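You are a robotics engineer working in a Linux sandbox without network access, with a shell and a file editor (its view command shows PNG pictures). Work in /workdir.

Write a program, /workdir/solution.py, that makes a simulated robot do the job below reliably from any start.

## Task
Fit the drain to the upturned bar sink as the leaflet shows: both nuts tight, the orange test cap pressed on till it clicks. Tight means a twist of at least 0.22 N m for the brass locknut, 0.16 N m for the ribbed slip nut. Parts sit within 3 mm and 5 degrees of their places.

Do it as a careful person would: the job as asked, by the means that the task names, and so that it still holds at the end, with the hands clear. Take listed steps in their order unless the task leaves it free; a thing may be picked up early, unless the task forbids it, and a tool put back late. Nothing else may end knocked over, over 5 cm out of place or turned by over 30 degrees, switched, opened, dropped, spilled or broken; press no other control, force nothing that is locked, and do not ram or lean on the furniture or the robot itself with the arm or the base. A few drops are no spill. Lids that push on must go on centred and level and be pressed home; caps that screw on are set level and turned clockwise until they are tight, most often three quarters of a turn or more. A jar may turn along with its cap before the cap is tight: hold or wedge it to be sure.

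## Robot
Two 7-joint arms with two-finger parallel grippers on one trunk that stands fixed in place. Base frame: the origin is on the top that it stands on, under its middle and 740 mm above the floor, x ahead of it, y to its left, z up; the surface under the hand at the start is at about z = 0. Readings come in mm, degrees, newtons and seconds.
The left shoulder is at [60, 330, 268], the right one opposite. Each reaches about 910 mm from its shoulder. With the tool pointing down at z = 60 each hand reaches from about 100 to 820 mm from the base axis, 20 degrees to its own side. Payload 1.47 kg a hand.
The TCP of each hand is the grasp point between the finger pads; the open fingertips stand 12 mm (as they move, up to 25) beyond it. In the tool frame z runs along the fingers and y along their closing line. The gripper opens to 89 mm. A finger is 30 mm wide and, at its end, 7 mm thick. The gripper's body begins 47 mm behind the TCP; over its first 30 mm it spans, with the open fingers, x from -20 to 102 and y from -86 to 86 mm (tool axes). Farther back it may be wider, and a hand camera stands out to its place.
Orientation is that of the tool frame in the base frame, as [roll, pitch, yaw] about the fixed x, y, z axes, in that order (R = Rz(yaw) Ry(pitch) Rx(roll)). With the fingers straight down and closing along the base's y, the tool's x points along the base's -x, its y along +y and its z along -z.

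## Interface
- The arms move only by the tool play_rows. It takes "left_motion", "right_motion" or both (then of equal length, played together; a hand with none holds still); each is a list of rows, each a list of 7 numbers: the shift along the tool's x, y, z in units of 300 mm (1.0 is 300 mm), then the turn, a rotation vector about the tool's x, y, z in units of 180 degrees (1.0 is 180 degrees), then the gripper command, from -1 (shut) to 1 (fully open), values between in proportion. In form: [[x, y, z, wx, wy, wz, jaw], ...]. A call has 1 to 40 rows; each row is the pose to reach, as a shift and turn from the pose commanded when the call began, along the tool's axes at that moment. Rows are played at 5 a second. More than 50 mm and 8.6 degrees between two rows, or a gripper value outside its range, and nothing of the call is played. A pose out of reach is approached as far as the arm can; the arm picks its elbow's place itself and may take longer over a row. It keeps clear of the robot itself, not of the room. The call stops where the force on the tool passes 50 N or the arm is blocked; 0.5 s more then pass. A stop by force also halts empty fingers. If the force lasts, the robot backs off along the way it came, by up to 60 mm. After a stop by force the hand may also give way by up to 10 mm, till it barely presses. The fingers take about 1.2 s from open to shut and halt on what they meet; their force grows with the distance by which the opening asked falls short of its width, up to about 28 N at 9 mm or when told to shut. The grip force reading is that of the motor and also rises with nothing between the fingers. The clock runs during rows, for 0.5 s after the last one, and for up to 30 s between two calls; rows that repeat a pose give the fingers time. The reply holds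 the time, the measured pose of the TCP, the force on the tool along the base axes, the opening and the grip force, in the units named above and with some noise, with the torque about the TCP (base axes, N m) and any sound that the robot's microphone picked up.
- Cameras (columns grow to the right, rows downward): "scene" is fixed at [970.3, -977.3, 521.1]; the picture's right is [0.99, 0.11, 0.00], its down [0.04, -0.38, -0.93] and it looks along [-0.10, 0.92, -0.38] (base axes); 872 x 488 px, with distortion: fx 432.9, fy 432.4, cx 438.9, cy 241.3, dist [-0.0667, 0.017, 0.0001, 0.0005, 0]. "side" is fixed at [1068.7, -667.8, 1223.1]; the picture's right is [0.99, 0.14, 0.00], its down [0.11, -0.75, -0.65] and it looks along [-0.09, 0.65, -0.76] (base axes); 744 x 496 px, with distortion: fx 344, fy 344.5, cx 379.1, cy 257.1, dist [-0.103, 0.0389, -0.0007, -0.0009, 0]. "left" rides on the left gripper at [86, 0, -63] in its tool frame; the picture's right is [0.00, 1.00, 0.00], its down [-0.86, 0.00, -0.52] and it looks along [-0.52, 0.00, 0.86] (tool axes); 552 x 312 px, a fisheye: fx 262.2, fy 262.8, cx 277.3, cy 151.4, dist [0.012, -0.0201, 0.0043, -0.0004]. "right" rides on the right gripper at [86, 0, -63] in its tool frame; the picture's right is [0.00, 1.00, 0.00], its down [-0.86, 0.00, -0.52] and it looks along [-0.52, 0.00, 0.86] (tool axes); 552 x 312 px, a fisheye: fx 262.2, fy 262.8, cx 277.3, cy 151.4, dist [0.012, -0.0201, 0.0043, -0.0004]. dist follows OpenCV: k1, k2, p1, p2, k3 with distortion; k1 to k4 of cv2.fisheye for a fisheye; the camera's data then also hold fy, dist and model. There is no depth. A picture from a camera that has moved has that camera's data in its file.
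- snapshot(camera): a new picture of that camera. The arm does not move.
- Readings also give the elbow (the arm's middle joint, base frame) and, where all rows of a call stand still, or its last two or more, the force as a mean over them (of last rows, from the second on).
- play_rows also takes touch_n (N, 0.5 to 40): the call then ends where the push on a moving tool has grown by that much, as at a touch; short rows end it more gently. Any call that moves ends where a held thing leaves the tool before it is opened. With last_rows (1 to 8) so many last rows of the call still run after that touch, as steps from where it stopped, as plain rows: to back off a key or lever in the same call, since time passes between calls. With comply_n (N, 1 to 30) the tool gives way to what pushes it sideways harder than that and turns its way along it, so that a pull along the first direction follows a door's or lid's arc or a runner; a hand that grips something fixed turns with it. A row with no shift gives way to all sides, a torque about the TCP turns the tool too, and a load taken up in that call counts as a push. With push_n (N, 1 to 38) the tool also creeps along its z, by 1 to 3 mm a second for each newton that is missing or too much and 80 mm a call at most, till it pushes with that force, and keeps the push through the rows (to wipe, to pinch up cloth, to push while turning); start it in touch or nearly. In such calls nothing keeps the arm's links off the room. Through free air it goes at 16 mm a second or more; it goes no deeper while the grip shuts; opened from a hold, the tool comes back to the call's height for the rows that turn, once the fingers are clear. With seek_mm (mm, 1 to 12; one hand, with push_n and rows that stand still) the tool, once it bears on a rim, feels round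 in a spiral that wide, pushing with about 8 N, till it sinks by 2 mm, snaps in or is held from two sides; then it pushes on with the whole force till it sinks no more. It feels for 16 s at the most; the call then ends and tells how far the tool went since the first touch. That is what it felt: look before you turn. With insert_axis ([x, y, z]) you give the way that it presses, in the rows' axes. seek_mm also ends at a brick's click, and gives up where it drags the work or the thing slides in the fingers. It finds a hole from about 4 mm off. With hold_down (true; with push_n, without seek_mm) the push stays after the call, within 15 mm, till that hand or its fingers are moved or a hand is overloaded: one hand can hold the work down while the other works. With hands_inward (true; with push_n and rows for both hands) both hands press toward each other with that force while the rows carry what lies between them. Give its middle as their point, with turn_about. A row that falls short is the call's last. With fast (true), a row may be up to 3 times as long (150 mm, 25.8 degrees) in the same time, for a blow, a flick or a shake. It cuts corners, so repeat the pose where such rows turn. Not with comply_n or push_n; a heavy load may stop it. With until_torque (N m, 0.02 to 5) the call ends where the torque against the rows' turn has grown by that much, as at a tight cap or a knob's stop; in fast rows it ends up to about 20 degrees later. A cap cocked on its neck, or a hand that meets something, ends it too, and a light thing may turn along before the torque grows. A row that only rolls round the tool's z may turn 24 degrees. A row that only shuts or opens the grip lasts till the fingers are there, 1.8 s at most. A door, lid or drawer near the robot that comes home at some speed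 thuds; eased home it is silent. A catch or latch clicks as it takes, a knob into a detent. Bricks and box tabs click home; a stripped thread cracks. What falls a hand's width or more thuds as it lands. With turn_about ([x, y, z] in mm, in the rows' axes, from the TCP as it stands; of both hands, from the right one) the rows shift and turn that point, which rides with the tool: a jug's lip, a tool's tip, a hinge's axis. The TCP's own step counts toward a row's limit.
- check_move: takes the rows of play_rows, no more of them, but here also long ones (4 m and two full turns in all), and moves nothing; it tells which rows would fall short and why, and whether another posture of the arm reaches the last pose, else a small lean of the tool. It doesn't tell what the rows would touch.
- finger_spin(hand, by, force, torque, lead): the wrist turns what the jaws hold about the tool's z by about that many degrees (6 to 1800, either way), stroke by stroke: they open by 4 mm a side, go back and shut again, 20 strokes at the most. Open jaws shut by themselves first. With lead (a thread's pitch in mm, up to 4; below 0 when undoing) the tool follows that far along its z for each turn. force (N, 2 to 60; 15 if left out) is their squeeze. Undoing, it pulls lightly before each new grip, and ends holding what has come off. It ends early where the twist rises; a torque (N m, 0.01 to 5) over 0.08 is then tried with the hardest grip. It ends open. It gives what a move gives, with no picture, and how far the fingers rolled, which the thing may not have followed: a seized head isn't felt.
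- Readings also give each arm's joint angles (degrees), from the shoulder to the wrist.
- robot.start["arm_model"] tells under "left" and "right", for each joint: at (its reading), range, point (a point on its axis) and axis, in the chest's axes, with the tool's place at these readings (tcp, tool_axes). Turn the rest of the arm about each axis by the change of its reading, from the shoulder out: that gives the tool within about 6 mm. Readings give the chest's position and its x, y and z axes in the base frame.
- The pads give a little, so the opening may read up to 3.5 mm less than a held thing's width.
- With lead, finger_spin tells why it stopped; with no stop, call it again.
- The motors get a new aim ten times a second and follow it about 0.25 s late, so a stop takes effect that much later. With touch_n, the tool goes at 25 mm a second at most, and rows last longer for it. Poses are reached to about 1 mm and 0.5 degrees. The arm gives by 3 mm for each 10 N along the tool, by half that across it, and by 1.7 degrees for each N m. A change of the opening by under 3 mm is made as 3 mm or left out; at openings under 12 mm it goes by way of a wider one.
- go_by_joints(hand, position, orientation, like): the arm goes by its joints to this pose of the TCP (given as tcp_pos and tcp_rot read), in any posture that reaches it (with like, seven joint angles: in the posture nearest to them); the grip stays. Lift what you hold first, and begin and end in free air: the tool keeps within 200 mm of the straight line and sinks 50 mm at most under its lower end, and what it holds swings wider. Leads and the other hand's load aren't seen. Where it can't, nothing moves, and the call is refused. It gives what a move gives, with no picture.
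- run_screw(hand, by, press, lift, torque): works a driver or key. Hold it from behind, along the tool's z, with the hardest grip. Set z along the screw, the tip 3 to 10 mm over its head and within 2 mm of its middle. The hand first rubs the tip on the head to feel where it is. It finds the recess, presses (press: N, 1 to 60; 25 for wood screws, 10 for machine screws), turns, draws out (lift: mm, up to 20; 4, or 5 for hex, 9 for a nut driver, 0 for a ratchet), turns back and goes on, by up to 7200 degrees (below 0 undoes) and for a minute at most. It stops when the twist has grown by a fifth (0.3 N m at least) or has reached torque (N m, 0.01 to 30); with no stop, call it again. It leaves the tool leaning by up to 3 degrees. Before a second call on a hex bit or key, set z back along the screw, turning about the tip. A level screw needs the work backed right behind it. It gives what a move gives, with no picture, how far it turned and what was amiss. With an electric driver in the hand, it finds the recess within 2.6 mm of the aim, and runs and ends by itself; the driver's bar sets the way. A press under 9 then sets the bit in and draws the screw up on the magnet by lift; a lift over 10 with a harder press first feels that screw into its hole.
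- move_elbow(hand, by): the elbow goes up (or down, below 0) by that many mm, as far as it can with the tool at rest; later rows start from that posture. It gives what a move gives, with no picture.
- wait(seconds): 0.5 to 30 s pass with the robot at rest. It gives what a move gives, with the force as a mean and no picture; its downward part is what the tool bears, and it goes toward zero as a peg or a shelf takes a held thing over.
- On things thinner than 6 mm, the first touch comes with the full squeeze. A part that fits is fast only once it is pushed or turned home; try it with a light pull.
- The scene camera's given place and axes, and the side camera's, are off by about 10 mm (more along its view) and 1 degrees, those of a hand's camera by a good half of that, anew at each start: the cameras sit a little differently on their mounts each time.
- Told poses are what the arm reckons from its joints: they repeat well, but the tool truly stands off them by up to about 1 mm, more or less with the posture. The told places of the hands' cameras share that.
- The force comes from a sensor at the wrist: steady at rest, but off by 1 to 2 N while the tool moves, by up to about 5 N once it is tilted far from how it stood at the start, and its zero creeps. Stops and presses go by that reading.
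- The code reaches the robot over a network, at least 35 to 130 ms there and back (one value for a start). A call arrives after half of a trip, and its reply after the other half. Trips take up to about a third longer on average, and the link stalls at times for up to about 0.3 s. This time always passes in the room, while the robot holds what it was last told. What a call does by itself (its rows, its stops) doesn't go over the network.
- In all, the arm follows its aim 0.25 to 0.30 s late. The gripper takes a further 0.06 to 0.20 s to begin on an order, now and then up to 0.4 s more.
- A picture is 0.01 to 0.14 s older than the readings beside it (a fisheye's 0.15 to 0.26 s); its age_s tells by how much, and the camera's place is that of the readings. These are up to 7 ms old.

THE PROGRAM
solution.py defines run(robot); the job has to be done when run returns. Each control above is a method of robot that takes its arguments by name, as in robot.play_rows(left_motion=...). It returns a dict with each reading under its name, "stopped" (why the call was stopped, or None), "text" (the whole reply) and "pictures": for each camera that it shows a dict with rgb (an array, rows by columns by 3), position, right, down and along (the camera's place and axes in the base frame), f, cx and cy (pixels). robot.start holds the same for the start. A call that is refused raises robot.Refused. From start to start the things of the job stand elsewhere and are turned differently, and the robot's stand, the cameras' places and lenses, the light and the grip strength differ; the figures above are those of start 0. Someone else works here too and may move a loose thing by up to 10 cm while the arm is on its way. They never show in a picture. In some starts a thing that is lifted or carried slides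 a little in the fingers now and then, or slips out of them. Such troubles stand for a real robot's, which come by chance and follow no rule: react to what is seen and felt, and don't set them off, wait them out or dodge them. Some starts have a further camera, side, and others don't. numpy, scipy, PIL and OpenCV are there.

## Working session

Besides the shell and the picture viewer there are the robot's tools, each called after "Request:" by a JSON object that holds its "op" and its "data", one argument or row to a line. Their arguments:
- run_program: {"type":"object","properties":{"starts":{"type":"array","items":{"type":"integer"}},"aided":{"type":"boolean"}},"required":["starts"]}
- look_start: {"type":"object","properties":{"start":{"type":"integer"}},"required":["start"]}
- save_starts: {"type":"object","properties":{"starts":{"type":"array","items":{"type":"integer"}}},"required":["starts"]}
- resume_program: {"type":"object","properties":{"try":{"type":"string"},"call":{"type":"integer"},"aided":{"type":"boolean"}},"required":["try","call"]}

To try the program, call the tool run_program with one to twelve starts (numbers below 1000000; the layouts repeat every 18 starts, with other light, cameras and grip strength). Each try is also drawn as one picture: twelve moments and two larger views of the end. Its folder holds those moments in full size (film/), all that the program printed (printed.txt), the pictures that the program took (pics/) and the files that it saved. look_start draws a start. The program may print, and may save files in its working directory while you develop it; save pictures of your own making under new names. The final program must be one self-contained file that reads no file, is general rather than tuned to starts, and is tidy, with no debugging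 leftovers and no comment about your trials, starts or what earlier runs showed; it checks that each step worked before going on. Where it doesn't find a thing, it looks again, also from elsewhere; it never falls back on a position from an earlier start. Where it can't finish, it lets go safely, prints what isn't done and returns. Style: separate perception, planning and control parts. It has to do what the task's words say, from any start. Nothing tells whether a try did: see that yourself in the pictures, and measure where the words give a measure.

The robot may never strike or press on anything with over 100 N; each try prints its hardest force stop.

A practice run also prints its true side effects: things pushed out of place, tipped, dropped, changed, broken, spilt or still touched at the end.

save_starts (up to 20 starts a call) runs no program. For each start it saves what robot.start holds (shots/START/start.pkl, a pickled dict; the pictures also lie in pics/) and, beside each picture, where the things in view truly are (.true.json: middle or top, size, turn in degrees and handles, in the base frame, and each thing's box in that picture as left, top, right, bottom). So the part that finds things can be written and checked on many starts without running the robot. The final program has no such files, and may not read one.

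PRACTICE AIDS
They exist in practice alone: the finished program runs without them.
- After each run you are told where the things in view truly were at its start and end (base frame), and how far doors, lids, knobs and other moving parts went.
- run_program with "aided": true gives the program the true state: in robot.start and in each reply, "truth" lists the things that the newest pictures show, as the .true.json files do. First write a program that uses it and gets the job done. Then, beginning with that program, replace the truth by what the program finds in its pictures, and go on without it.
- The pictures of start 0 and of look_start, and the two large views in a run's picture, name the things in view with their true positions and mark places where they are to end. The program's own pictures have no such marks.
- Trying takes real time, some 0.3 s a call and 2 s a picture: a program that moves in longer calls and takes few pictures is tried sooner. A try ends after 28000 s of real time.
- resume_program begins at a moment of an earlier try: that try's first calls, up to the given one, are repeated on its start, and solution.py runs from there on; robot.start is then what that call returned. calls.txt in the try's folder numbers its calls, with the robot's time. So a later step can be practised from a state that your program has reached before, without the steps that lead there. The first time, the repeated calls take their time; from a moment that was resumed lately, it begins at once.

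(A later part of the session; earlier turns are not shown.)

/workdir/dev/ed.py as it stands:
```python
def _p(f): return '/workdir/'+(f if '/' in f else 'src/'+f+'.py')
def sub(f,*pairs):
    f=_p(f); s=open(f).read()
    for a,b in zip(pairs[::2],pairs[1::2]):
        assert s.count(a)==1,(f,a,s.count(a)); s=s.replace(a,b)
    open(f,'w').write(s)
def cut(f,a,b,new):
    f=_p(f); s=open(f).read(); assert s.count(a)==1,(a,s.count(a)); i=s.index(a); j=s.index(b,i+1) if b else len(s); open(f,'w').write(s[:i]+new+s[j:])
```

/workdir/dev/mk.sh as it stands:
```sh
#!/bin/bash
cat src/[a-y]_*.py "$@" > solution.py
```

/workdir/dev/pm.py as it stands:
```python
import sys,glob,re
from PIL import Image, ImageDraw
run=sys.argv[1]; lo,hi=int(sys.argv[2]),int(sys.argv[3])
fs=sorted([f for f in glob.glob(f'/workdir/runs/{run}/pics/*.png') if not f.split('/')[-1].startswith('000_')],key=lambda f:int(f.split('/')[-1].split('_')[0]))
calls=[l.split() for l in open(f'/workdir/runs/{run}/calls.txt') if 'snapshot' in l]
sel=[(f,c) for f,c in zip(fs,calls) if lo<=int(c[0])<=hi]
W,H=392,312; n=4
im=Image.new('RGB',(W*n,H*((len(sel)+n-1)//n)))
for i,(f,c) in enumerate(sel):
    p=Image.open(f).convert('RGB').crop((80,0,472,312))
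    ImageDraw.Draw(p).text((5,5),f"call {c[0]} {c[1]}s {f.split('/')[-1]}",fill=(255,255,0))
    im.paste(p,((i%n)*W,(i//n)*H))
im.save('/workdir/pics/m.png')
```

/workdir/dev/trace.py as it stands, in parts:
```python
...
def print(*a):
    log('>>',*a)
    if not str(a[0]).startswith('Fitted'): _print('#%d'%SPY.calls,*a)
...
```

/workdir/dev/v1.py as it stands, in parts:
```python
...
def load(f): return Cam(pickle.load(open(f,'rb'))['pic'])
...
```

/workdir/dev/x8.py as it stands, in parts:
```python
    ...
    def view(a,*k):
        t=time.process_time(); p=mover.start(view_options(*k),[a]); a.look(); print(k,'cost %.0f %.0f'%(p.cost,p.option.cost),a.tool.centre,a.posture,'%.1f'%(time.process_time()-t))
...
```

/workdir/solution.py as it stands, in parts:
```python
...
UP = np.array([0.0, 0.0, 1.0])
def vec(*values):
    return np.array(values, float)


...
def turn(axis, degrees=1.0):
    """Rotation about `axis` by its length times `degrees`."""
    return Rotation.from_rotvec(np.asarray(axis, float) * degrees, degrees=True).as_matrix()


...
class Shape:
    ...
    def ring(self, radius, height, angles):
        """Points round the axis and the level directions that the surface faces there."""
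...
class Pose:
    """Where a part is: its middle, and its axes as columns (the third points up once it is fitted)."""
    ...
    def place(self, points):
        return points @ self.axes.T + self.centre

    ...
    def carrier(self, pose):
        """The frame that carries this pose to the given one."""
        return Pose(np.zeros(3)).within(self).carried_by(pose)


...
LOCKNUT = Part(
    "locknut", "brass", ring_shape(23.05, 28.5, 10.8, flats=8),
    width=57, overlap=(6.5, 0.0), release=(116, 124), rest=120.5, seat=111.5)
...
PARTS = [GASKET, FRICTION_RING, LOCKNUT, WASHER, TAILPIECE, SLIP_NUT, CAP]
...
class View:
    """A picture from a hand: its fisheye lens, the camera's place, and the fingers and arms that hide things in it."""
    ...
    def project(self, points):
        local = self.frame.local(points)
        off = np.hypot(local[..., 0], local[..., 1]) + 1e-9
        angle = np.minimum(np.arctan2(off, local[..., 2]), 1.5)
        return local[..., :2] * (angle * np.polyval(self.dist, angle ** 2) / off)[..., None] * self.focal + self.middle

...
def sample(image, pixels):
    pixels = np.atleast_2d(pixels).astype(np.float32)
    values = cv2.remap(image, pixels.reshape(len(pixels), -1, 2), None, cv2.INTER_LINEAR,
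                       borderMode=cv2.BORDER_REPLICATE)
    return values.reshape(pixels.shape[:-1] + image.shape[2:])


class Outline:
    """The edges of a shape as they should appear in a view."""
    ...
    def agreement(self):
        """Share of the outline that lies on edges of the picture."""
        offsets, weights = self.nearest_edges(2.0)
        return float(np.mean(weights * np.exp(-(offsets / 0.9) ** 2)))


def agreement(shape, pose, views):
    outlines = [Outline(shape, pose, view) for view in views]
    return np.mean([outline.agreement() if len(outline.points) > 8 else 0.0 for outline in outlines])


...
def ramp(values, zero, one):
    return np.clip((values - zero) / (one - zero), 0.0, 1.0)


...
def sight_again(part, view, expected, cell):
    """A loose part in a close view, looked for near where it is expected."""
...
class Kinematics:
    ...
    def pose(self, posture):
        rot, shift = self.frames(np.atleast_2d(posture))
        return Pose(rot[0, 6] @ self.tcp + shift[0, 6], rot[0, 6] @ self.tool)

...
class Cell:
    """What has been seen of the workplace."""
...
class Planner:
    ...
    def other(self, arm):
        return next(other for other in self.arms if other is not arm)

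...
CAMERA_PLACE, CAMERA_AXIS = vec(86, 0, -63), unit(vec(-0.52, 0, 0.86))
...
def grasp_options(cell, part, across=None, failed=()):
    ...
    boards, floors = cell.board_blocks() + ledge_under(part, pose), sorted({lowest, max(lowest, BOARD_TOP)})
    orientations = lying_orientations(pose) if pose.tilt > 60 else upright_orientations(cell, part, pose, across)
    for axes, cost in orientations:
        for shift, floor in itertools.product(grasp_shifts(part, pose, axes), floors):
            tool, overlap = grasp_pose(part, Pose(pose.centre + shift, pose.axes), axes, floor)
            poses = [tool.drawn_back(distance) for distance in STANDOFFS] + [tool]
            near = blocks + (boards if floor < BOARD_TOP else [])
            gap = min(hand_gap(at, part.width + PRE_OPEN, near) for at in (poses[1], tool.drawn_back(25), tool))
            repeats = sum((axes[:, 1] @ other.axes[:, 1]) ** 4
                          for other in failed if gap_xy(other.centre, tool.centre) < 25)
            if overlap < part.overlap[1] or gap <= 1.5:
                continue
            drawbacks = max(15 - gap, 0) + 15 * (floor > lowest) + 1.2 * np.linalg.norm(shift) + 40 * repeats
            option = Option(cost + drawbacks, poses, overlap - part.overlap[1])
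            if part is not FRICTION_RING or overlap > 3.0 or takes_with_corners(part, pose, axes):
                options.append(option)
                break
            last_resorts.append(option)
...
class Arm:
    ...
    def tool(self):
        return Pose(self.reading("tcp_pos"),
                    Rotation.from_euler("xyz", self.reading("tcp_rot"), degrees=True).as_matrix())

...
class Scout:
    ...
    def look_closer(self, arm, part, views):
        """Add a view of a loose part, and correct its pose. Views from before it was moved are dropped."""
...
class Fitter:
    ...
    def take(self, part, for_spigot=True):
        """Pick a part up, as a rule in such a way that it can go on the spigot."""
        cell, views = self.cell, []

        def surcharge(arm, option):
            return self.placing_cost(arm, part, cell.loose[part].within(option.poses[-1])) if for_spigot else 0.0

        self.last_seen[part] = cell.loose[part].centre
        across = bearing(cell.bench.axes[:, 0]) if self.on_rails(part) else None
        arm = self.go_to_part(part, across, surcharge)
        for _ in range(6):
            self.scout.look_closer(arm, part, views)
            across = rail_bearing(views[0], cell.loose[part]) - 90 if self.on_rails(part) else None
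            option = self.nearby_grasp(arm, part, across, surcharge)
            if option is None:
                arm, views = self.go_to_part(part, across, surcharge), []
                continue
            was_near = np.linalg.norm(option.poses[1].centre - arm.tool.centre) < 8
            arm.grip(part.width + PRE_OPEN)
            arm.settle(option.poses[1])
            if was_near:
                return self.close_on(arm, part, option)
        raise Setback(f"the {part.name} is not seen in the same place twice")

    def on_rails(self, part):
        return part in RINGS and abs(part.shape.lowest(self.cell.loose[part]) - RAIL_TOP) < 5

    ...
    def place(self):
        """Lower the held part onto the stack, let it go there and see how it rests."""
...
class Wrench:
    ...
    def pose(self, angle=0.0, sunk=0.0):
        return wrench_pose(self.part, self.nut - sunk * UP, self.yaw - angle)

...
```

```bash
cd /workdir && cat src/i_scout.py src/c_y_close.py
```

```text
class Scout:
    """Takes the hand cameras to where they see things, and keeps the cell up to date."""
    OVERVIEWS = (((400, 0, 0), 90), ((480, -20, 0), 0), ((480, -150, 0), 45), ((480, 100, 0), 30))
    SPIGOT_VIEWS = ((300, 0, 24), (190, -70, 0), (190, 20, 0), (190, 110, 12))
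    SEARCH_SPOTS = ((0, 330), (0, -300), (-130, 430), (130, 430), (130, 200), (-130, 220), (130, -200), (-130, -200),
                    (130, 0), (-130, 0))
    SEEN, HELD, ON_STACK = 1.0, 1.0, 1.15  # least scores of a part that is loose, in the hand, on the spigot
    SPIGOT_SEEN, STACK_SEEN, BOARD_SEEN, SINK_SEEN, LEAFLET_SEEN = 0.38, 0.3, 0.5, 0.3, 0.25

    def __init__(self, mover):
        self.mover, self.cell = mover, mover.cell
        self.sink_lost = False

    def view_of(self, target, distance, yaw, lean, freedom=180, opening=0.0, arm=None):
        """A picture of the target from the given hand, or else from any that is empty."""
        arms = [arm] if arm else [arm for arm in self.mover.arms if arm.is_empty]
        arm = self.mover.start(view_options(target, distance, yaw, lean, freedom), arms).arm
        arm.grip(opening)
        return self.mover.look(arm)

    def survey(self):
        """Find sink, leaflet, bench and parts with the right hand, which is free from the start."""
        cell, right, views = self.cell, self.mover.right, []
        cell.sink = cell.leaflet = cell.bench = None
        for target, yaw in self.OVERVIEWS:
            views.append(self.view_of(vec(*target), 640, yaw, 31, freedom=15, arm=right))
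            if len(views) > 1:
                (sink, sink_score), (leaflet, leaflet_score) = find_sink(views, vec(450, 0, 0)), find_leaflet(views)
                if sink_score > self.SINK_SEEN and leaflet_score > self.LEAFLET_SEEN:
                    break
        else:
            raise Setback("the sink and the leaflet were not both found")
        cell.sink, cell.leaflet = sink, leaflet
        close = self.calibrate(right, views)
        cell.leaflet = fit(LEAFLET, find_leaflet(views)[0], views + close, LEVEL_SLACK)
        cell.bench = find_bench(views + close, cell.leaflet)
        self.spot_board(views + close[:1])
        self.spot_parts(views[-1])
        self.spot_parts(close[0])

    def calibrate(self, arm, earlier=()):
        """Find how the camera sits on its hand from views of the bare spigot; returns those views."""
        side, views = -np.sign(arm.kin.shoulder[1]), []
        for distance, yaw, lean in self.SPIGOT_VIEWS:
            views.append(self.view_of(self.cell.sink.centre, distance, side * yaw, lean, freedom=60, arm=arm))
        mount, sink = calibrate([*earlier, *views], self.cell.sink)
        for view in (*earlier, *views):
            view.remount(mount)
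        if agreement(SPIGOT, sink, views) < self.SPIGOT_SEEN:
            raise Setback("the spigot was not found")
        arm.mount, arm.wood, self.cell.sink = mount, views[0].wood, sink
        return views

    def calibrate_left(self):
        self.spot_parts(self.calibrate(self.mover.left)[0])

    def find_sink_again(self):
        cell = self.cell
        views = [self.view_of(at_height(cell.sink.centre, 0), 560, yaw, 24) for yaw in (0, 90)]
        sink, score = find_sink(views, cell.sink.centre)
        if score < self.SINK_SEEN:
            raise Setback("the sink was not found")
        turned = wrap(bearing(sink.axes[:, 0]) - bearing(cell.sink.axes[:, 0]), 90)
        cell.move_sink(Pose(sink.centre, turn(UP, turned) @ cell.sink.axes))
        self.sink_lost = False

    def spot_board(self, views):
        """Find the board with the pegs, on the sink's left; the one on its right holds the rings."""
        cell = self.cell
        pose, score = find_board(views, cell.sink.centre + cell.bench.axes @ vec(0, 330, 0))
        on_the_left = (pose.centre - cell.sink.centre) @ cell.bench.axes[:, 1] > 0
        if score > self.BOARD_SEEN and on_the_left and cell.rim(0).distance(pose.centre) > 50:
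            cell.board = pose

    def spot_parts(self, view):
        """Note the parts that the view shows among those whose place is not known."""
        wanted = [part for part in PARTS if part not in self.cell.loose and part not in self.cell.fitted]
        self.note_loose([(sighting, part) for part in wanted for sighting in sight_loose(part, view, self.cell)])

    def note_loose(self, found):
        """Take over the clear ones among pairs of sighting and part; each spot holds one part."""
        for sighting, part in sorted(found, key=lambda pair: -pair[0].score):
            free = all(gap_xy(sighting.pose.centre, pose.centre) > 30 for pose in self.cell.loose.values())
            if sighting.score > self.SEEN and free and part not in self.cell.loose:
                self.cell.loose[part] = sighting.pose

    def search(self, part, last_seen):
        """Look for a part where it was last seen, and then all over the sink and the bench."""
        cell = self.cell
        if last_seen is not None and gap_xy(last_seen, cell.sink.centre) < 80:
            self.is_seen_resting(self.side_views(part.rest, (0, 90) if part in RINGS else (0,)), part, part.rest)
        spots = [at_height(cell.sink.centre, 0) + cell.bench.axes @ vec(x, y, 0) for x, y in self.SEARCH_SPOTS]
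        if last_seen is not None:
            spots = [at_height(last_seen, 0)] + sorted(spots, key=lambda spot: gap_xy(spot, last_seen))
        for spot in spots:
            if part not in cell.loose and part not in cell.fitted:
                with suppress(NoWay):
                    self.search_view(part, self.view_of(spot, 400, 0, 24))
        if part not in cell.loose and part not in cell.fitted:
            raise Setback(f"the {part.name} was not found")

    def search_view(self, part, view):
        self.spot_board([view])
        self.spot_parts(view)
        if part not in self.cell.loose:
            found = sight_loose(part, view, self.cell, any_way=True) + sight_on_sink(part, view, self.cell)
            self.note_loose([(sighting, part) for sighting in found])

    def examine(self, part):
        """Correct the pose of a loose part from close views of two of its sides."""
        views = []
        for yaw in (0, 90):
            options = view_options(self.cell.loose[part].centre, 210, yaw, 12, 180)
            self.look_closer(self.mover.start(options, self.mover.arms).arm, part, views)

    def look_closer(self, arm, part, views):
        """Add a view of a loose part, and correct its pose. Views from before it was moved are dropped."""
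        cell, view = self.cell, self.mover.look(arm)
        before = cell.loose.pop(part)
        sighting = sight_again(part, view, before, cell)
        if sighting.score < self.SEEN:
            self.spot_parts(view)
            raise Setback(f"the {part.name} is no longer where it was")
        views[:] = [*views, view] if gap_xy(sighting.pose.centre, before.centre) < 5 else [view]
        cell.loose[part] = pose = refine(part, sighting.pose, views, cell)
        if any(block.distance(pose.centre) < 60 for block in cell.board_blocks()):
            cell.board = fit(BOARD, cell.board, views, (1, 1, 0.01, 0.01, 0.01, 0.3), [(part.shape, pose)])

    def check_stack(self, view, others=()):
        """Correct the sink's place from a view of the stack."""
        sighting = sight_stack(view, self.cell, others)
        self.sink_lost = sighting.score < self.STACK_SEEN
        if self.sink_lost:
            raise Setback("the sink is no longer where it was")
        self.cell.move_sink(sighting.pose)

    def inspect(self, view, part, height):
        """Note how the part sits on the spigot. What does not look right is looked at again from the side."""
        self.is_seen_resting(itertools.chain([view], self.side_views(height, (0,))), part, height)
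        if part not in self.cell.fitted:
            raise Setback(f"the {part.name} is not seen on the spigot")

    def is_still_seated(self, part):
        return self.is_seen_resting(self.side_views(part.seat, (90, 0)), part, part.seat)

    def is_seen_resting(self, views, part, height):
        """Go through the views till one shows the part resting well on the spigot, and note the clearest sighting."""
        best = None
        for view in views:
            sighting = self.sight_fitted(view, part, height)
            if best is None or sighting.score > best.score - 0.1:
                best = sighting
            if self.note_fitted(best, part, height):
                return True
        return False

    def side_views(self, height, yaws):
        """Pictures of the stack from those sides, each taken when it is asked for."""
        for yaw in yaws:
            for arm in self.mover.arms:
                self.mover.withdraw(arm)
            yield self.view_of(at_height(self.cell.sink.centre, height), 240, yaw, -20, opening=75.0)

    def sight_fitted(self, view, part, height):
        """Look for the part on the spigot, where it is expected at that height."""
        self.cell.centre_on_stack(part, height)
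        with suppress(Setback):  # a missing part spoils the view of the stack as much as a moved sink does
            self.check_stack(view)
        return sight_on_stack(part, view, self.cell, self.cell.fitted[part])

    def note_fitted(self, sighting, part, height):
        """Take over a sighting on the spigot; whether it shows the part resting well at that height."""
        cell = self.cell
        cell.fitted[part] = sighting.pose
        if sighting.score < self.ON_STACK:
            del cell.fitted[part]
        elif cell.rests_well(part) and -4.5 < sighting.pose.centre[2] - height < 2.8:
            cell.centre_on_stack(part, height)
            return True
        return False


def rail_bearing(view, ring):
    """The way the rails run under a ring: that of the stripes seen through its hole."""
    points = ring.centre + disc(19.0, 0.7)
    points = points[view.shows(points)]
    light = sample(view.tones, view.project(points))[:, 2]

    def striping(angle):
        bins = np.round((points - ring.centre) @ heading(angle + 90) + 20).astype(int)
        return np.sum(np.bincount(bins, light - light.mean()) ** 2 / np.maximum(np.bincount(bins), 1))

    return max(range(180), key=striping)


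def likeness(shape, pose, view, colours, others=()):
    """A sighting scored by how much of the shape shows its colour, plus the agreement of its edges."""
    surface = pose.place(shape.surface(pose.local(view.frame.centre)))
    surface = surface[unobstructed(surface, view, others)]
    outline = Outline(shape, pose, view, others)
    if len(surface) < 3 or len(outline.points) < 9:
        return Sighting(pose, 0.0)
    return Sighting(pose, float(sample(colours, view.project(surface)).mean()) + outline.agreement())


def best_fit(part, view, starts, slack, axes=np.eye(3), others=()):
    """The best fit from several starts, each a pose and a handicap for how unlikely it is."""
    colours = colour_map(view, part.colour, view.wood)

    def fitted(start, reaches):
        pose = fit(part.shape, start[0], [view], slack, others, axes, reaches=reaches)
        sighting = likeness(part.shape, pose, view, colours, others)
        return sighting.score - start[1], sighting, start

    rough = sorted((fitted(start, (4, 2.5)) for start in starts[1:]), key=lambda found: -found[0])
    starts = starts[:1] + [start for _, _, start in rough[:4]]
    return max((fitted(start, (4, 3, 2, 1.5, 1.5)) for start in starts), key=lambda found: found[0])[1]


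def sight_held(part, view, held):
    """The part between the fingers. It may have slid along the pads or swung, and a ring may droop."""
    pose, closing = held.carried_by(view.tool), view.tool.axes[:, 1]
    sideways = unit(np.cross(UP, closing))
    axes = np.column_stack([sideways, closing, np.cross(sideways, closing)])
    slides = [(x, z, 0, 0) for x in (0, -2, 2, -4, 4, -7, 7, -11, 11) for z in (0, -3, 3, -6, 6, 10)]
    slides += [(x, z, 0, angle) for x, z in ((0, 0), (0, 5), (-9, 4), (9, 4)) for angle in (-20, -10, 10, 20)]
    if part.offset:
        slides += [(x, 6, droop, angle) for x in (0, -10, 10) for droop in (-12, 12) for angle in (0, -15, 15)]
    starts = [(pose.nudged(vec(x, 0, z, droop, angle, 0), axes),
               min(0.04 * abs(x), 0.2) + 0.008 * abs(z) + 0.005 * np.hypot(droop, angle))
              for x, z, droop, angle in slides]
    slack = (1.5 if part is TAILPIECE else 0.3, 0.7, 1.5, 1.0 if part.offset else 0.3, 3, 0.3)
    return best_fit(part, view, starts, slack, axes)


def sight_stack(view, cell, others=()):
    """The sink's place from the spigot and all that is on it, and how well the picture bears it out."""
    stack = Assembly([(shape, pose.within(cell.sink)) for shape, pose in cell.stack()])
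    starts = [cell.sink, slide_onto(stack, cell.sink, view, 12, others)]
    poses = [fit(stack, pose, [view], (3, 3, 0.01, 0.01, 0.01, 0.01), others, reaches=(3, 2, 1.5)) for pose in starts]
    outlines = [Outline(stack, pose, view, others) for pose in poses]
    found = [Sighting(pose, outline.agreement() if len(outline.points) > 30 else 0.0)
             for pose, outline in zip(poses, outlines)]
    return found[0] if found[0].score > found[1].score - 0.03 else found[1]


def sight_on_stack(part, view, cell, expected):
    """The part on the spigot: where it is expected, or hung up higher, level or aslant."""
    others = [(shape, pose) for shape, pose in cell.stack() if shape is not part.shape]
    play, handicap = (0.2, 0.2) if part is SLIP_NUT else (0.6, 0.08)
    to_top = SPIGOT_TOP - expected.centre[2]
    ring_slants = ((0, 9.5, 18), (5, to_top - 9, 36), (7, to_top - 3, 20), (8, to_top + 2, 0))
    slants = ring_slants if part in RINGS else ((0, 4, 13),)
    hung = [expected.raised(height) for height in (4, 8, 14, -5, -9)]
    hung += [expected.nudged(np.concatenate([off * heading(angle - 90) + rise * UP, tilt * heading(angle)]))
             for off, rise, tilt in slants for angle in range(0, 360, 30)]
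    starts = [(expected, 0.0)] + [(pose, handicap) for pose in hung]
    return best_fit(part, view, starts, (play, play, 1.5, 1.5, 1.5, 5), others=others)


def rest_on(shape, pose, level, views, tilt_slack):
    """The best fit among the poses that rest on a level."""
    for reaches in ((3, 2), (2, 1.5)):
        ray = pose.centre - views[-1].frame.centre
        pose = Pose(pose.centre - (shape.lowest(pose) - level) * ray / ray[2], pose.axes)
        pose = fit(shape, pose, views, (3, 3, 0.1, tilt_slack, tilt_slack, 5), reaches=reaches)
    return pose


def refine(part, pose, views, cell):
    """The pose of a loose part from close views. It most likely lies flat on a level, or else leans on one."""
    shape = part.shape
    free = fit(shape, pose, views, (5, 5, 3, 5, 5, 10))
    flat, beyond = part.flattened(free), cell.beyond_board(free.centre)
    found, starts = [(free, 0.1)], [(flat, 0.05, 0.0), (free, 2.0, 0.05)]
    overhangs = 3 < np.linalg.norm(beyond) < shape.radius
    if overhangs:
        starts.append((Pose(flat.centre, turn(heading(bearing(beyond) + 90), 14) @ flat.axes), 2.0, 0.03))
    for start, tilt_slack, handicap in starts:
        levels = [level for level in LEVELS if abs(level - shape.lowest(start)) < 10]
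        found += [(rest_on(shape, start, level, views, tilt_slack),
                   handicap + 0.1 * (overhangs and level == BOARD_TOP)) for level in levels]
    scores = [agreement(shape, at, views) - handicap - 0.2 * ramp(shape.depth_in(at, cell.tops()), 1.5, 5.0)
              for at, handicap in found]
    return found[np.argmax(scores)][0]


def either_way_up(part, pose, view):
    """The pose of a cup, turned over if the view asks for that: its open end is darker inside the rim than on it."""
    shape, eye = part.shape, pose.local(view.frame.centre)
    end, rim = shape.high if eye[2] > 0 else shape.low, shape.profile[:2, 0].mean()
    if abs(unit(eye - end * UP)[2]) < 0.3:
        return pose
    circles = [pose.place(shape.ring(radius, end, np.radians(np.arange(0, 360, 10)))[0]) for radius in (rim - 5.5, rim)]
    inside, on_rim = (np.median(sample(view.tones, view.project(circle))[:, 2]) for circle in circles)
    return pose if (inside < on_rim - 0.17) == (eye[2] < 0) else pose.turned_over()


def sight_again(part, view, expected, cell):
    """A loose part in a close view, looked for near where it is expected."""
    on_steel = cell.rim(300).distance(expected.centre) < 10
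    colours = steel_map(view, part) if on_steel else colour_map(view, part.colour, view.wood)
    step = np.linalg.norm(expected.centre - view.frame.centre) / view.focal[0] * 1.5
    guesses = [expected, expected.reversed()] if 60 < expected.tilt < 120 else [expected]
    guesses += [best_move(part.shape, pose, view, colours, disc(24, step)).pose for pose in guesses]
    levels = [level for level in LEVELS if abs(level - part.shape.lowest(expected)) < 14]
    if levels:
        any_way = (expected.tilt > 40 or part in cell.let_go) and part is not TAILPIECE
        guesses.append(sight_at(part, view, colours, view.project(guesses[-1].centre), levels, any_way).pose)
    either_way = part in CUPS and (part in cell.let_go or expected.tilt > 40)
    guesses += [pose.turned_over() for pose in guesses if either_way]
    found = [judge(part.shape, refine(part, pose, [view], cell), view, colours) for pose in guesses]
    best = max(found, key=lambda sighting: sighting.score)
    return Sighting(either_way_up(part, best.pose, view), best.score) if either_way else best
```

```bash
cd /workdir && python dev/pm.py 088_start208 160 230; cat runs/088_start208/pics/169_right.json | head -c 600; cat src/c_view.py
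```

```text
# ----------------------------------------------------------------------------------------------------------------------
# Perception: finding things by laying their edges and colours on the pictures of the hand cameras
# ----------------------------------------------------------------------------------------------------------------------

class View:
    """A picture from a hand: its fisheye lens, the camera's place, and the fingers and arms that hide things in it."""

    def __init__(self, picture, tool, opening, screens=(), wood=None):
        self.image = picture["rgb"].astype(np.float32)
        self.focal = vec(picture["f"], picture.get("fy", picture["f"]))
        self.middle = vec(picture["cx"], picture["cy"])
        self.dist = [*picture["dist"][::-1], 1.0]
        axes = np.column_stack([picture["right"], picture["down"], picture["along"]])
        self.told = self.frame = Pose(np.array(picture["position"], float), Rotation.from_matrix(axes).as_matrix())
        self.tool, self.opening, self.screens = tool, opening, list(screens)
        smooth = cv2.GaussianBlur(self.image, (0, 0), 0.6)
        self.slope = [cv2.Scharr(smooth, cv2.CV_32F, *order, scale=1 / 32) for order in ((1, 0), (0, 1))]
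        self.light = cv2.GaussianBlur(self.image.mean(axis=2), (0, 0), 3)
        self.wood = self.wood_tone() if wood is None else wood

    def remount(self, mount):
        """Correct the told place of the camera by a shift and a turn in its own axes."""
        self.frame = Pose(np.zeros(3)).nudged(mount).carried_by(self.told)
        return self

    def project(self, points):
        local = self.frame.local(points)
        off = np.hypot(local[..., 0], local[..., 1]) + 1e-9
        angle = np.minimum(np.arctan2(off, local[..., 2]), 1.5)
        return local[..., :2] * (angle * np.polyval(self.dist, angle ** 2) / off)[..., None] * self.focal + self.middle

    def ground(self, pixels, height):
        """Where the rays through the pixels meet a level plane; far away for rays that do not."""
        flat = (pixels - self.middle) / self.focal
        angles = np.linspace(0, 1.4, 100)
        angle = np.interp(np.linalg.norm(flat, axis=-1, keepdims=True),
                          angles * np.polyval(self.dist, angles ** 2), angles)
        rays = np.concatenate([unit(flat) * np.sin(angle), np.cos(angle)], axis=-1) @ self.frame.axes.T
        return self.frame.centre + rays * (self.frame.centre[2] - height) / np.maximum(-rays[..., 2:], 0.02)

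    def shows(self, points):
        """Whether each point lies in the picture and is not behind a finger or a screen."""
        pixels = self.project(points)
        inside = np.all((pixels > 2) & (pixels < vec(*self.image.shape[1::-1]) - 3), axis=-1)
        inside &= np.linalg.norm(pixels - self.middle, axis=-1) < self.image.shape[1] * 0.5 - 6
        centres, radii = finger_balls(self.opening)
        centres, rays = self.tool.place(centres) - self.frame.centre, points - self.frame.centre
        lengths = np.linalg.norm(rays, axis=-1, keepdims=True)
        ahead = rays / lengths @ centres.T
        along = np.minimum(ahead, lengths)
        inside &= np.all(np.sum(centres ** 2, axis=1) + along * (along - 2 * ahead) > (radii + 1.0) ** 2, axis=-1)
        for screen in self.screens:
            inside &= ~screen.hides(points, self.frame.centre)
        return inside

    def coarse_pixels(self):
        rows, columns = self.image.shape[:2]
        return np.stack(np.meshgrid(np.arange(1.5, columns, 4), np.arange(1.5, rows, 4)), axis=-1)

    def full_size(self, mask):
        return cv2.resize(mask.astype(np.uint8), self.image.shape[1::-1], interpolation=cv2.INTER_NEAREST) > 0

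    @cached_property
    def open_pixels(self):
        """Mask of the pixels that show the room rather than the robot."""
        return self.full_size(ndimage.binary_erosion(self.shows(self.ground(self.coarse_pixels(), 0.0))))

    @cached_property
    def tones(self):
        """For each pixel, in logarithms: redness, yellowness and brightness."""
        red, green, blue = np.moveaxis(np.log(cv2.GaussianBlur(self.image, (0, 0), 0.5) + 8.0), 2, 0)
        return np.dstack([red - green, green - blue, green])

    def wood_tone(self):
        """The tones of the bench top: the commonest among the yellower pixels before the robot."""
        pixels = self.coarse_pixels()
        ground = self.ground(pixels, 0.0)
        near = (np.linalg.norm(ground - vec(420, 0, 0), axis=-1) < 600) & self.shows(ground)
        tones = sample(self.tones, pixels)[near]
        tone = np.median(tones[tones[:, 1] > np.percentile(tones[:, 1], 65)], axis=0)
        for _ in range(4):
            tone = np.median(tones[np.linalg.norm((tones - tone)[:, :2], axis=1) < 0.1], axis=0)
        return tone

    def edge_strength(self, pixels, normals):
        """Contrast across the given directions; `pixels` has a row of samples for each direction."""
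        across = sum(sample(s, pixels) * normals[:, None, i, None] for i, s in enumerate(self.slope))
        return np.linalg.norm(across, axis=-1)


def sample(image, pixels):
    pixels = np.atleast_2d(pixels).astype(np.float32)
    values = cv2.remap(image, pixels.reshape(len(pixels), -1, 2), None, cv2.INTER_LINEAR,
                       borderMode=cv2.BORDER_REPLICATE)
    return values.reshape(pixels.shape[:-1] + image.shape[2:])


class Outline:
    """The edges of a shape as they should appear in a view."""

    def __init__(self, shape, pose, view, others=()):
        points, tangents, outward = shape.edges(pose.local(view.frame.centre))
        seen = unobstructed(pose.place(points), view, others)
        self.view, self.points = view, points[seen]
        self.pixels = view.project(pose.place(self.points))
        along = unit(view.project(pose.place(self.points + 0.1 * tangents[seen])) - self.pixels)
        self.normals = np.column_stack([along[:, 1], -along[:, 0]])
        self.outer = np.linalg.norm(outward[seen], axis=1) > 0
        out = view.project(pose.place(self.points + 0.1 * outward[seen])) - self.pixels
        self.normals[np.sum(out * self.normals, axis=1) < 0] *= -1

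    def nearest_edges(self, reach):
        """Offset (pixels) along each normal to the best edge within reach, and a weight for it."""
        steps = np.arange(-reach - 0.5, reach + 0.6, 0.5)
        strength = self.view.edge_strength(self.pixels[:, None] + self.normals[:, None] * steps[:, None], self.normals)
        left, middle, right = strength[:, :-2], strength[:, 1:-1], strength[:, 2:]
        peaks = middle * (middle >= left) * (middle > right)
        best = np.argmax(np.sqrt(peaks) * np.exp(-(steps[1:-1] / reach) ** 2), axis=1)
        a, b, c, height = (v[np.arange(len(best)), best] for v in (left, middle, right, peaks))
        offsets = steps[1:-1][best] + 0.25 * np.clip((c - a) / np.maximum(2 * b - a - c, 1e-3), -1, 1)
        return offsets, self.saturate(height[:, None], self.pixels[:, None])[:, 0]

    def saturate(self, strength, pixels):
        contrast = (strength / (sample(self.view.light, pixels) + 25.0)) ** 2
        return contrast / (contrast + 0.05 ** 2)

    def support(self, shifts):
        """Mean edge evidence (0 to 1) for the outline moved by each shift in the picture."""
        pixels = self.pixels[:, None] + shifts
        return self.saturate(self.view.edge_strength(pixels, self.normals), pixels).mean(axis=0)

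    def agreement(self):
        """Share of the outline that lies on edges of the picture."""
        offsets, weights = self.nearest_edges(2.0)
        return float(np.mean(weights * np.exp(-(offsets / 0.9) ** 2)))


def agreement(shape, pose, views):
    outlines = [Outline(shape, pose, view) for view in views]
    return np.mean([outline.agreement() if len(outline.points) > 8 else 0.0 for outline in outlines])


def unobstructed(points, view, others):
    seen = view.shows(points)
    for shape, pose in others:
        seen &= ~shape.hides(pose.local(points), pose.local(view.frame.centre))
    return seen


MOUNT_SLACK = vec(5, 5, 8, 0.5, 0.5, 0.5)


def fit(shape, pose, views, slack, others=(), axes=np.eye(3), mount=None, reaches=(4, 3, 2, 1.5, 1.5)):
    """The pose that lays the shape's edges on those of the views.

    `slack` is how far each of the six coordinates may stray (mm, degrees, along `axes`). With `mount`,
    the camera's mount is fitted too, and corrected in place.
    """
    slack = np.array([*slack, *(() if mount is None else MOUNT_SLACK)], float)
    state = np.array([*np.zeros(6), *(() if mount is None else mount)])

    def misses(values):
        moved = pose.nudged(values, axes)
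        for view in views if mount is not None else ():
            view.remount(values[6:])
        return np.concatenate([np.sum((o.view.project(moved.place(o.points)) - o.pixels) * o.normals, axis=1)
                               for o in outlines])

    for reach in reaches:
        outlines = [o for o in (Outline(shape, pose.nudged(state, axes), view, others) for view in views)
                    if len(o.points) > 8]
        if not outlines:
            break
        offsets, weights = (np.concatenate(column) for column in zip(*(o.nearest_edges(reach) for o in outlines)))
        jacobian = np.column_stack([misses(state + 0.05 * step) / 0.05 for step in np.eye(len(state))])
        change = np.zeros(len(state))
        for scale in (reach, reach / 2, reach / 3, reach / 4):
            trust = weights / (1 + ((jacobian @ change - offsets) / scale) ** 2) ** 2
            normal = jacobian.T * trust @ jacobian + np.diag(slack ** -2)
            change = np.linalg.solve(normal, jacobian.T @ (trust * offsets) - state / slack ** 2)
        state = state + change
        misses(state)
    if mount is not None:
        mount[:] = state[6:]
    return pose.nudged(state, axes)


def slide_onto(shape, pose, view, reach, others=()):
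    """The pose, moved level by up to `reach` mm, at which the outline finds most edges."""
    outline = Outline(shape, pose, view, others)
    if len(outline.points) < 12:
        return pose
    step = np.linalg.norm(pose.centre - view.frame.centre) / view.focal[0]
    grid = np.arange(-reach, reach + step, step)
    moves = np.array([(x, y, 0) for x in grid for y in grid if np.hypot(x, y) <= reach])
    support = outline.support(view.project(pose.centre + moves) - view.project(pose.centre))
    return Pose(pose.centre + moves[np.argmax(support)], pose.axes)cat: runs/088_start208/pics/169_right.json: No such file or directory
```

View /workdir/pics/m.png

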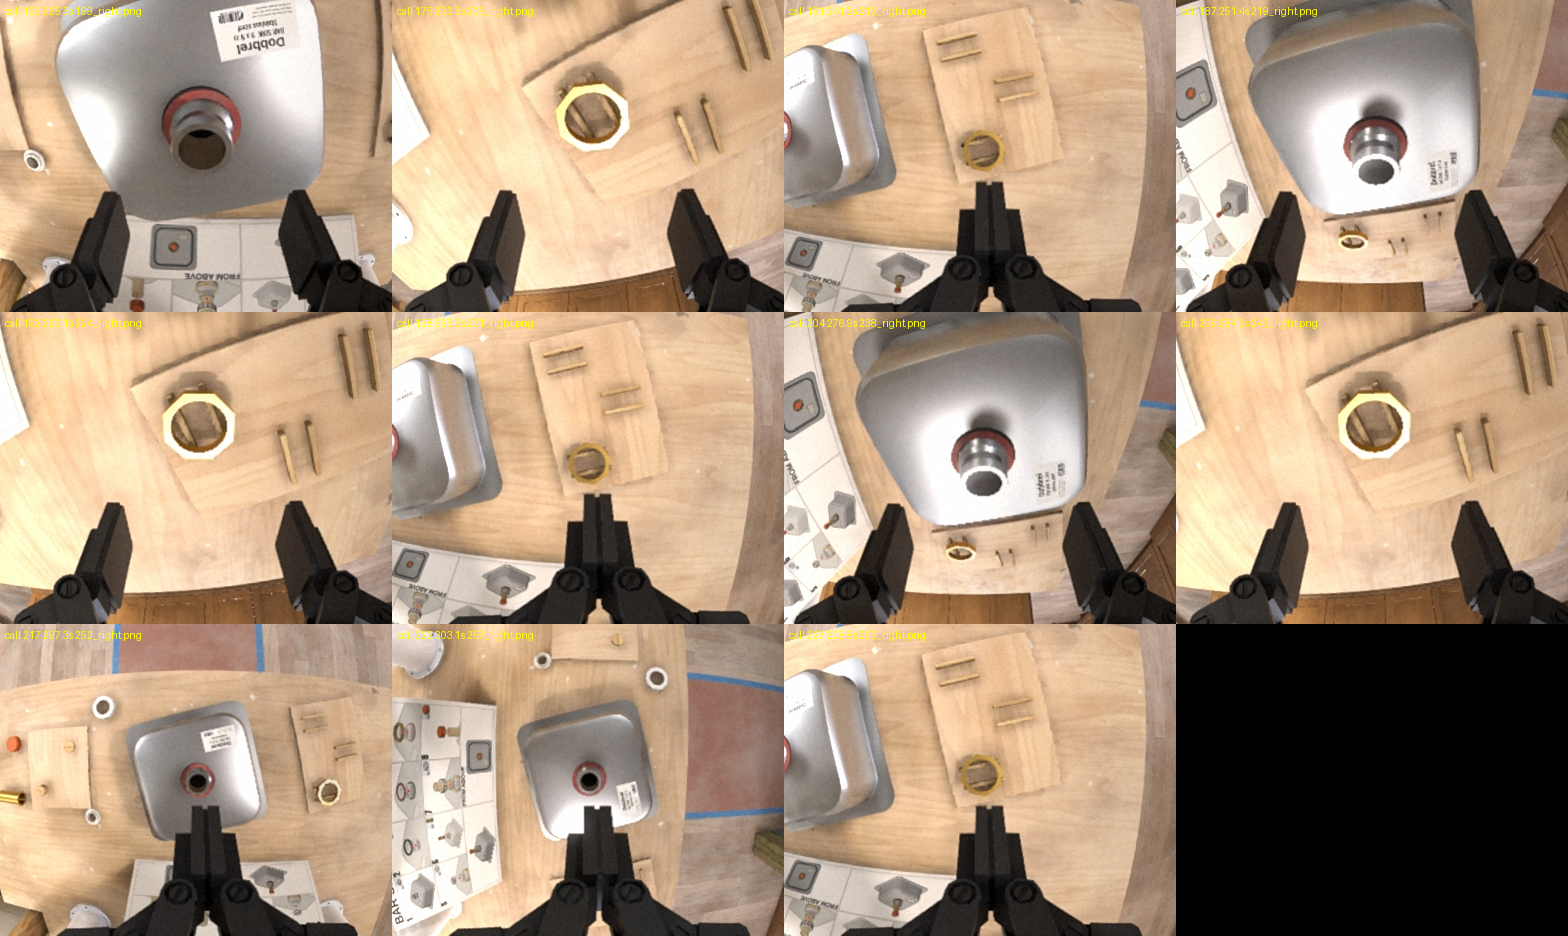

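```bash
cd /workdir && cat src/c_x_find.py; python -c "
import json;print(json.load(open('runs/088_start208/pics/224_right.json')))"; sed -n 168,178p runs/088_start208/calls.txt
```

```text
COLOURS = {
    "black": lambda red, yellow, light: ramp(light, -0.35, -0.75) * ramp(np.maximum(red, yellow), 0.18, 0.06),
    "red": lambda red, yellow, light: ramp(red - yellow, 0.08, 0.22) * ramp(yellow, 0.22, 0.08) * ramp(red, 0.05, 0.15),
    "orange": lambda red, yellow, light: (ramp(red, 0.15, 0.28) * ramp(yellow, -0.06, 0.06)
                                          * ramp(red - 0.6 * yellow, -0.02, 0.08)),
    "brass": lambda red, yellow, light: ramp(yellow - red, 0.08, 0.2) * ramp(yellow, 0.02, 0.1),
    "white": lambda red, yellow, light: ramp(red + yellow, -0.07, -0.18) * ramp(light, -1.1, -0.6),
    "pale": lambda red, yellow, light: ramp(red + yellow, 0.02, -0.06) * ramp(light, -1.1, -0.6)}


@dataclass
class Sighting:
    pose: Pose
    score: float  # colour contrast plus agreement of the edges, each 0 to 1


def colour_map(view, colour, wood):
    return COLOURS[colour](*np.moveaxis(view.tones - wood, 2, 0)).astype(np.float32)


def steel_map(view, part):
    """For each pixel: how much it has the part's colour and stands out from the smooth steel round it."""
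    size = part.shape.radius * view.focal[0] / max(view.frame.centre[2] - BOWL_TOP, 90)
    steel = cv2.medianBlur(view.image.astype(np.uint8), 2 * int(1.8 * size) + 1)
    change = np.log((cv2.GaussianBlur(view.image, (0, 0), 0.6) + 8) / (steel + 8.0))
    if part.colour == "white":
        return colour_map(view, "pale", view.wood) * ramp(change[..., 2], 0.04, 0.14).astype(np.float32)
    return colour_map(view, part.colour, view.wood) * ramp(np.abs(change).max(axis=2), 0.04, 0.12).astype(np.float32)


def local_wood(view, bench_mask):
    """For each pixel, the tones of the bare wood around it."""
    change = view.tones - view.wood
    weight = bench_mask * np.exp(-np.sum((change / vec(0.12, 0.1, 0.6)) ** 2, axis=2, dtype=np.float32))
    total = cv2.blur(np.dstack([change * weight[..., None], weight]).astype(np.float32), (71, 71))
    return view.wood + total[..., :3] / (total[..., 3:] + 0.03)


def evidence(shape, pose, view, colours, shifts, others=()):
    """For each shift in the picture: the colour contrast of the shape with its surroundings, and its outline."""
    outline = Outline(shape, pose, view, others)
    surface = pose.place(shape.surface(pose.local(view.frame.centre)))
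    seen = unobstructed(surface, view, others)
    if np.sum(seen) < max(6, 0.3 * len(seen)) or np.sum(outline.outer) < 10:
        return np.zeros(len(shifts)), None
    margin = 1.5 + 1.5 * view.focal[0] / np.linalg.norm(pose.centre - view.frame.centre)
    beyond = (outline.pixels + margin * outline.normals)[outline.outer]
    inside, outside = (sample(colours, pixels[:, None] + shifts).mean(axis=0)
                       for pixels in (view.project(surface[seen]), beyond))
    return inside - outside, outline


def judge(shape, pose, view, colours, others=()):
    contrast, outline = evidence(shape, pose, view, colours, np.zeros((1, 2)), others)
    return Sighting(pose, contrast[0] + outline.agreement() if outline else 0.0)


def best_move(shape, pose, view, colours, moves, others=()):
    """The best of the poses that the moves lead to."""
    shifts = view.project(pose.centre + moves) - view.project(pose.centre)
    contrast, outline = evidence(shape, pose, view, colours, shifts, others)
    scores = contrast + outline.support(shifts) if outline else contrast
    return Sighting(Pose(pose.centre + moves[np.argmax(scores)], pose.axes), scores.max())


def disc(radius, step):
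    grid = step * np.arange(-int(radius / step), int(radius / step) + 1)
    return np.array([(x, y, 0) for x in grid for y in grid if np.hypot(x, y) <= radius])


def resting_axes(part, any_way):
    """Ways in which a part may lie; with `any_way`, also those that only a fall would leave it in."""
    tilts = [(0, 1)] + ([(92, 24)] if part is TAILPIECE else [] if part in RINGS else [(20, 6)])
    if any_way and part is not TAILPIECE:
        tilts += [(20, 6), (45, 10)] if part in RINGS else [(45, 10)] if part is WASHER else [(180, 1), (90, 12)]
    spins = (0, 15, 30) if part.shape.flats else (0,)
    return [turn(heading(360 * i / count), tilt) @ turn(UP, spin)
            for tilt, count in tilts for i in range(count) for spin in spins]


def colour_spots(part, view, colours, level, count=4):
    """Pixels at the middles of the patches that have the part's colour and about its size."""
    size = part.shape.radius * view.focal[0] / (view.frame.centre[2] - level)
    blurred = cv2.GaussianBlur(colours, (0, 0), 0.7 * size)
    rows, columns = np.nonzero((blurred == ndimage.maximum_filter(blurred, int(2 * size) + 1)) & (blurred > 0.04))
    return np.column_stack([columns, rows])[np.argsort(-blurred[rows, columns])[:count]].astype(float)


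def sight_at(part, view, colours, pixel, levels, any_way=False):
    """The part's likeliest pose near a pixel, resting on one of the levels."""
    shape, found = part.shape, []
    for level, axes in itertools.product(levels, resting_axes(part, any_way)):
        centre = view.ground(pixel, level - shape.lowest(Pose(np.zeros(3), axes)))
        step = max(np.linalg.norm(centre - view.frame.centre) / view.focal[0], 1.5)
        edge_on = abs(unit(centre - view.frame.centre) @ axes[:, 2]) < 0.4  # it would then match any straight line
        if not edge_on or axes[2, 2] > 0.99 or part is TAILPIECE:
            found.append(best_move(shape, Pose(centre, axes), view, colours, disc(shape.radius + 4, step)))
    found = sorted(found, key=lambda sighting: -sighting.score)[:4]
    tilt = 2 if part in RINGS and not any_way else 8
    poses = [sighting.pose for sighting in found]
    if 60 < poses[0].tilt < 120:
        poses.append(poses[0].reversed())
    fitted = [fit(shape, pose, [view], (6, 6, 3, tilt, tilt, 10), reaches=(3, 2, 2, 1.5)) for pose in poses]
    return max((judge(shape, pose, view, colours) for pose in fitted), key=lambda sighting: sighting.score)


def sight_loose(part, view, cell, any_way=False):
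    """Sightings of a part that lies on the bench."""
    ground = view.ground(view.coarse_pixels(), 10.0)
    local = cell.bench.local(ground)
    bare = np.all((local[..., :2] < 0) & (local[..., :2] > -vec(BENCH_DEPTH, BENCH_WIDTH)), axis=-1)
    for block in cell.screens():
        bare &= ~block.hides(ground, view.frame.centre)
    bare = view.full_size(bare) & view.open_pixels
    colours = colour_map(view, part.colour, local_wood(view, bare)) * bare
    levels = ((RAIL_TOP, 4.0) if any_way else (RAIL_TOP,)) if part in RINGS else (4.0,)
    return [sight_at(part, view, colours, pixel, levels, any_way) for pixel in colour_spots(part, view, colours, 0.0)]


def sight_on_sink(part, view, cell):
    """Sightings of a part that has fallen on the bowl or on the rim round it. Steel glints, so they count for less."""
    colours, found = steel_map(view, part) * view.open_pixels, []
    for level, half in ((BOWL_TOP, BOWL_HALF), (2.0, RIM_HALF + 10)):
        ground = view.ground(view.coarse_pixels(), level + 5)
        inside = np.all(np.abs(cell.sink.local(ground)[..., :2]) < half, axis=-1)
        inside &= ~(SPIGOT.bounds(cell.sink) if level == BOWL_TOP else cell.bowl(-8)).hides(ground, view.frame.centre)
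        spots = colour_spots(part, view, colours * view.full_size(inside), level, count=7)
        found += [sight_at(part, view, colours, pixel, (level,), any_way=True) for pixel in spots]
    return [Sighting(seen.pose, seen.score - 0.1) for seen in found if gap_xy(seen.pose.centre, cell.sink.centre) > 12]
{'position': [450.3, -185.6, 219.3], 'right': [0.9864, -0.1644, 0.0015], 'down': [-0.1406, -0.8393, 0.5251], 'along': [-0.085, -0.5182, -0.851], 'f': 262.2, 'cx': 277.3, 'cy': 151.4, 'fy': 262.8, 'dist': [0.012, -0.0201, 0.0043, -0.0004], 'model': 'fisheye', 'age_s': 0.206}
168 225.3 s wait
169 225.3 s snapshot
170 227.7 s go_by_joints
171 229.2 s go_by_joints
172 230.8 s go_by_joints
173 232.2 s play_rows
174 233.2 s wait
175 233.3 s snapshot
176 235.5 s go_by_joints
177 236.8 s go_by_joints
178 238.2 s go_by_joints
```

```bash
cd /workdir && cat > dev/raw.py <<'E'
import sys,glob,json,pickle; sys.path.insert(0,'/workdir')
from solution import *
from PIL import Image
np.set_printoptions(precision=2,suppress=True,linewidth=200)
CAM=Pose(CAMERA_PLACE,np.column_stack([vec(0,1,0),np.cross(CAMERA_AXIS,vec(0,1,0)),CAMERA_AXIS]))
def load(run,name,opening=72,wood=None):
    p=json.load(open(f'/workdir/runs/{run}/pics/{name}.json')); p['rgb']=np.array(Image.open(f'/workdir/runs/{run}/pics/{name}.png').convert('RGB'))
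    cam=Pose(np.array(p['position']),Rotation.from_matrix(np.column_stack([p['right'],p['down'],p['along']])).as_matrix())
    return View(p,CAM.carrier(cam),opening,(),wood)
def cell_of(st):
    P=lambda p:p and Pose(*p)
    return Cell(bench=P(st['bench']),leaflet=P(st['leaflet']),sink=P(st['sink']),board=P(st['board']),loose={PARTS[k]:P(v) for k,v in st['loose'].items()},fitted={PARTS[k]:P(v) for k,v in st['fitted'].items()},unhooked=True)
E
ls runs/088_start208/pics | grep "^2[0-4].*png" | tr '\n' ' '; python - <<'E'
import sys; sys.path.insert(0,'/workdir/dev')
from raw import *
run='088_start208'; wood=load(run,'016_right',0).wood
cell=Cell(sink=Pose(vec(476,30,140),turn(UP,14)))
for n in ('206_right','224_right','243_right'):
    try: v=load(run,n,wood=wood)
    except Exception as e: print(e); continue
    s=sight_again(LOCKNUT,v,Pose(vec(434,-269,27),turn(UP,103)),cell)
    print(n,s.pose.centre,s.pose.tilt,s.score,Outline(LOCKNUT.shape,s.pose,v).agreement())
    px=v.project(s.pose.place(LOCKNUT.shape.ring(25.5,5.4,np.radians(np.arange(0,360,60)))[0])); print(sample(v.image,px).round().tolist())
E
```

```text
206_right.png 212_right.png 219_right.png 224_right.png 231_right.png 238_right.png 243_right.png 206_right [ 437.51 -270.09   21.3 ] 1.5404383028233188 0.9738012 0.682776551675812
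[[255.0, 255.0, 255.0], [255.0, 255.0, 199.0], [253.0, 253.0, 171.0], [255.0, 255.0, 214.0], [254.0, 252.0, 247.0], [255.0, 253.0, 252.0]]
224_right [ 436.67 -272.22    5.4 ] 0.00036900804182257295 0.778286 0.32396336569510903
[[244.0, 238.0, 228.0], [254.0, 255.0, 202.0], [254.0, 253.0, 186.0], [255.0, 255.0, 216.0], [115.0, 70.0, 19.0], [139.0, 91.0, 28.0]]
243_right [ 438.4  -266.92   14.4 ] 0.00021810700154015797 0.89204586 0.3250302529825966
[[181.0, 150.0, 101.0], [127.0, 86.0, 41.0], [255.0, 254.0, 190.0], [98.0, 64.0, 19.0], [137.0, 85.0, 27.0], [255.0, 253.0, 230.0]]
```

```bash
cd /workdir && python - <<'E'
import sys; sys.path.insert(0,'dev')
from ed import *
sub('c_x_find','''def local_wood(view, bench_mask):''','''def glare_map(view):
    """For each pixel: how much it is burnt out while its surroundings are not, as where metal mirrors a lamp."""
    green = view.image[..., 1]
    return (ramp(green, 235, 250) * ramp(green - cv2.medianBlur(green.astype(np.uint8), 81), 8, 20)).astype(np.float32)


def local_wood(view, bench_mask):''')
sub('c_y_close','''    step = np.linalg.norm(expected.centre - view.frame.centre) / view.focal[0] * 1.5
''','''    if part is LOCKNUT and not on_steel:
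        colours = np.maximum(colours, glare_map(view))
    step = np.linalg.norm(expected.centre - view.frame.centre) / view.focal[0] * 1.5
''')
sub('f_grasp','''            repeats = sum((axes[:, 1] @ other.axes[:, 1]) ** 4
''','''            repeats = sum((axes[:, 1] @ other.axes[:, 1]) ** 4 + (axes[:, 0] @ other.axes[:, 0] > 0.99)
''')
sub('j_fitter','''            self.scout.look_closer(arm, part, views)
            across =''','''            self.look_before_taking(arm, part, views)
            across =''',
'''    def on_rails(self, part):''','''    def look_before_taking(self, arm, part, views):
        """Look at the part on the way to it. A way from which it cannot be made out counts as one that has failed."""
        self.failed_grasps.append(Pose(self.cell.loose[part].centre, arm.tool.axes))
        self.scout.look_closer(arm, part, views)
        self.failed_grasps.pop()

    def on_rails(self, part):''')
E
dev/mk.sh; awk 'length>120' solution.py; python - <<'E'
import sys; sys.path.insert(0,'/workdir/dev')
from raw import *
run='088_start208'; wood=load(run,'016_right',0).wood
cell=Cell(sink=Pose(vec(476,30,140),turn(UP,14)))
for n in ('206_right','224_right','243_right'):
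    v=load(run,n,wood=wood)
    s=sight_again(LOCKNUT,v,Pose(vec(434,-269,27),turn(UP,103)),cell)
    print(n,s.pose.centre,s.pose.tilt,s.score,Outline(LOCKNUT.shape,s.pose,v).agreement())
E
grep -n "" runs/088_start206/printed.txt | head -8; ls runs/088_start206/pics | grep png | tr '\n' ' ' | cut -c1-1200
```

```text
206_right [ 437.51 -270.09   21.3 ] 1.5404383028233188 1.6230547 0.682776551675812
224_right [ 437.4  -269.84   21.33] 1.4375415143591916 1.6651316 0.6911100753352806
243_right [ 437.05 -270.87   18.35] 1.1338285061311768 1.6584888 0.7090252665230063
1:Fitted: rubber gasket.
2:Fitted: friction ring.
3:Fitted: locknut.
4:Fitted: tailpiece washer.
5:Setback: the left arm was stopped: stopped (left hand): the held thing left the tool; the commanded pose is now the measured one.
6:Setback: the tailpiece is not in the hand.
7:Setback: the tailpiece was not found.
8:Setback: the tailpiece was not found.
000_left.png 000_right.png 000_scene.png 000_side.png 007_right.png 013_right.png 016_right.png 021_right.png 028_right.png 038_right.png 077_left.png 082_left.png 090_left.png 099_left.png 1005_left.png 1012_left.png 1017_left.png 1021_right.png 1027_left.png 1034_right.png 1038_right.png 1042_right.png 1046_right.png 1049_right.png 1052_left.png 1059_left.png 1067_left.png 1071_left.png 1075_right.png 1081_left.png 1088_right.png 1092_right.png 1096_right.png 109_right.png 1100_right.png 1103_right.png 1106_left.png 1114_left.png 1121_left.png 1125_left.png 1129_right.png 1135_left.png 1142_right.png 1146_right.png 1150_right.png 1154_right.png 1157_right.png 116_right.png 132_right.png 146_right.png 158_right.png 164_right.png 167_right.png 175_right.png 182_right.png 192_right.png 197_right.png 202_right.png 210_right.png 218_right.png 228_right.png 238_right.png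 297_right.png 302_left.png 308_left.png 316_left.png 321_left.png 329_left.png 340_left.png 352_left.png 358_right.png 363_right.png 378_left.png 381_left.png 389_left.png 400_left.png 405_left.png 412_left.png 417_left.png 425_right.png 431_left.png 437_right.png 443_right.png 447_right.png 451_right.png 455_right.png
```

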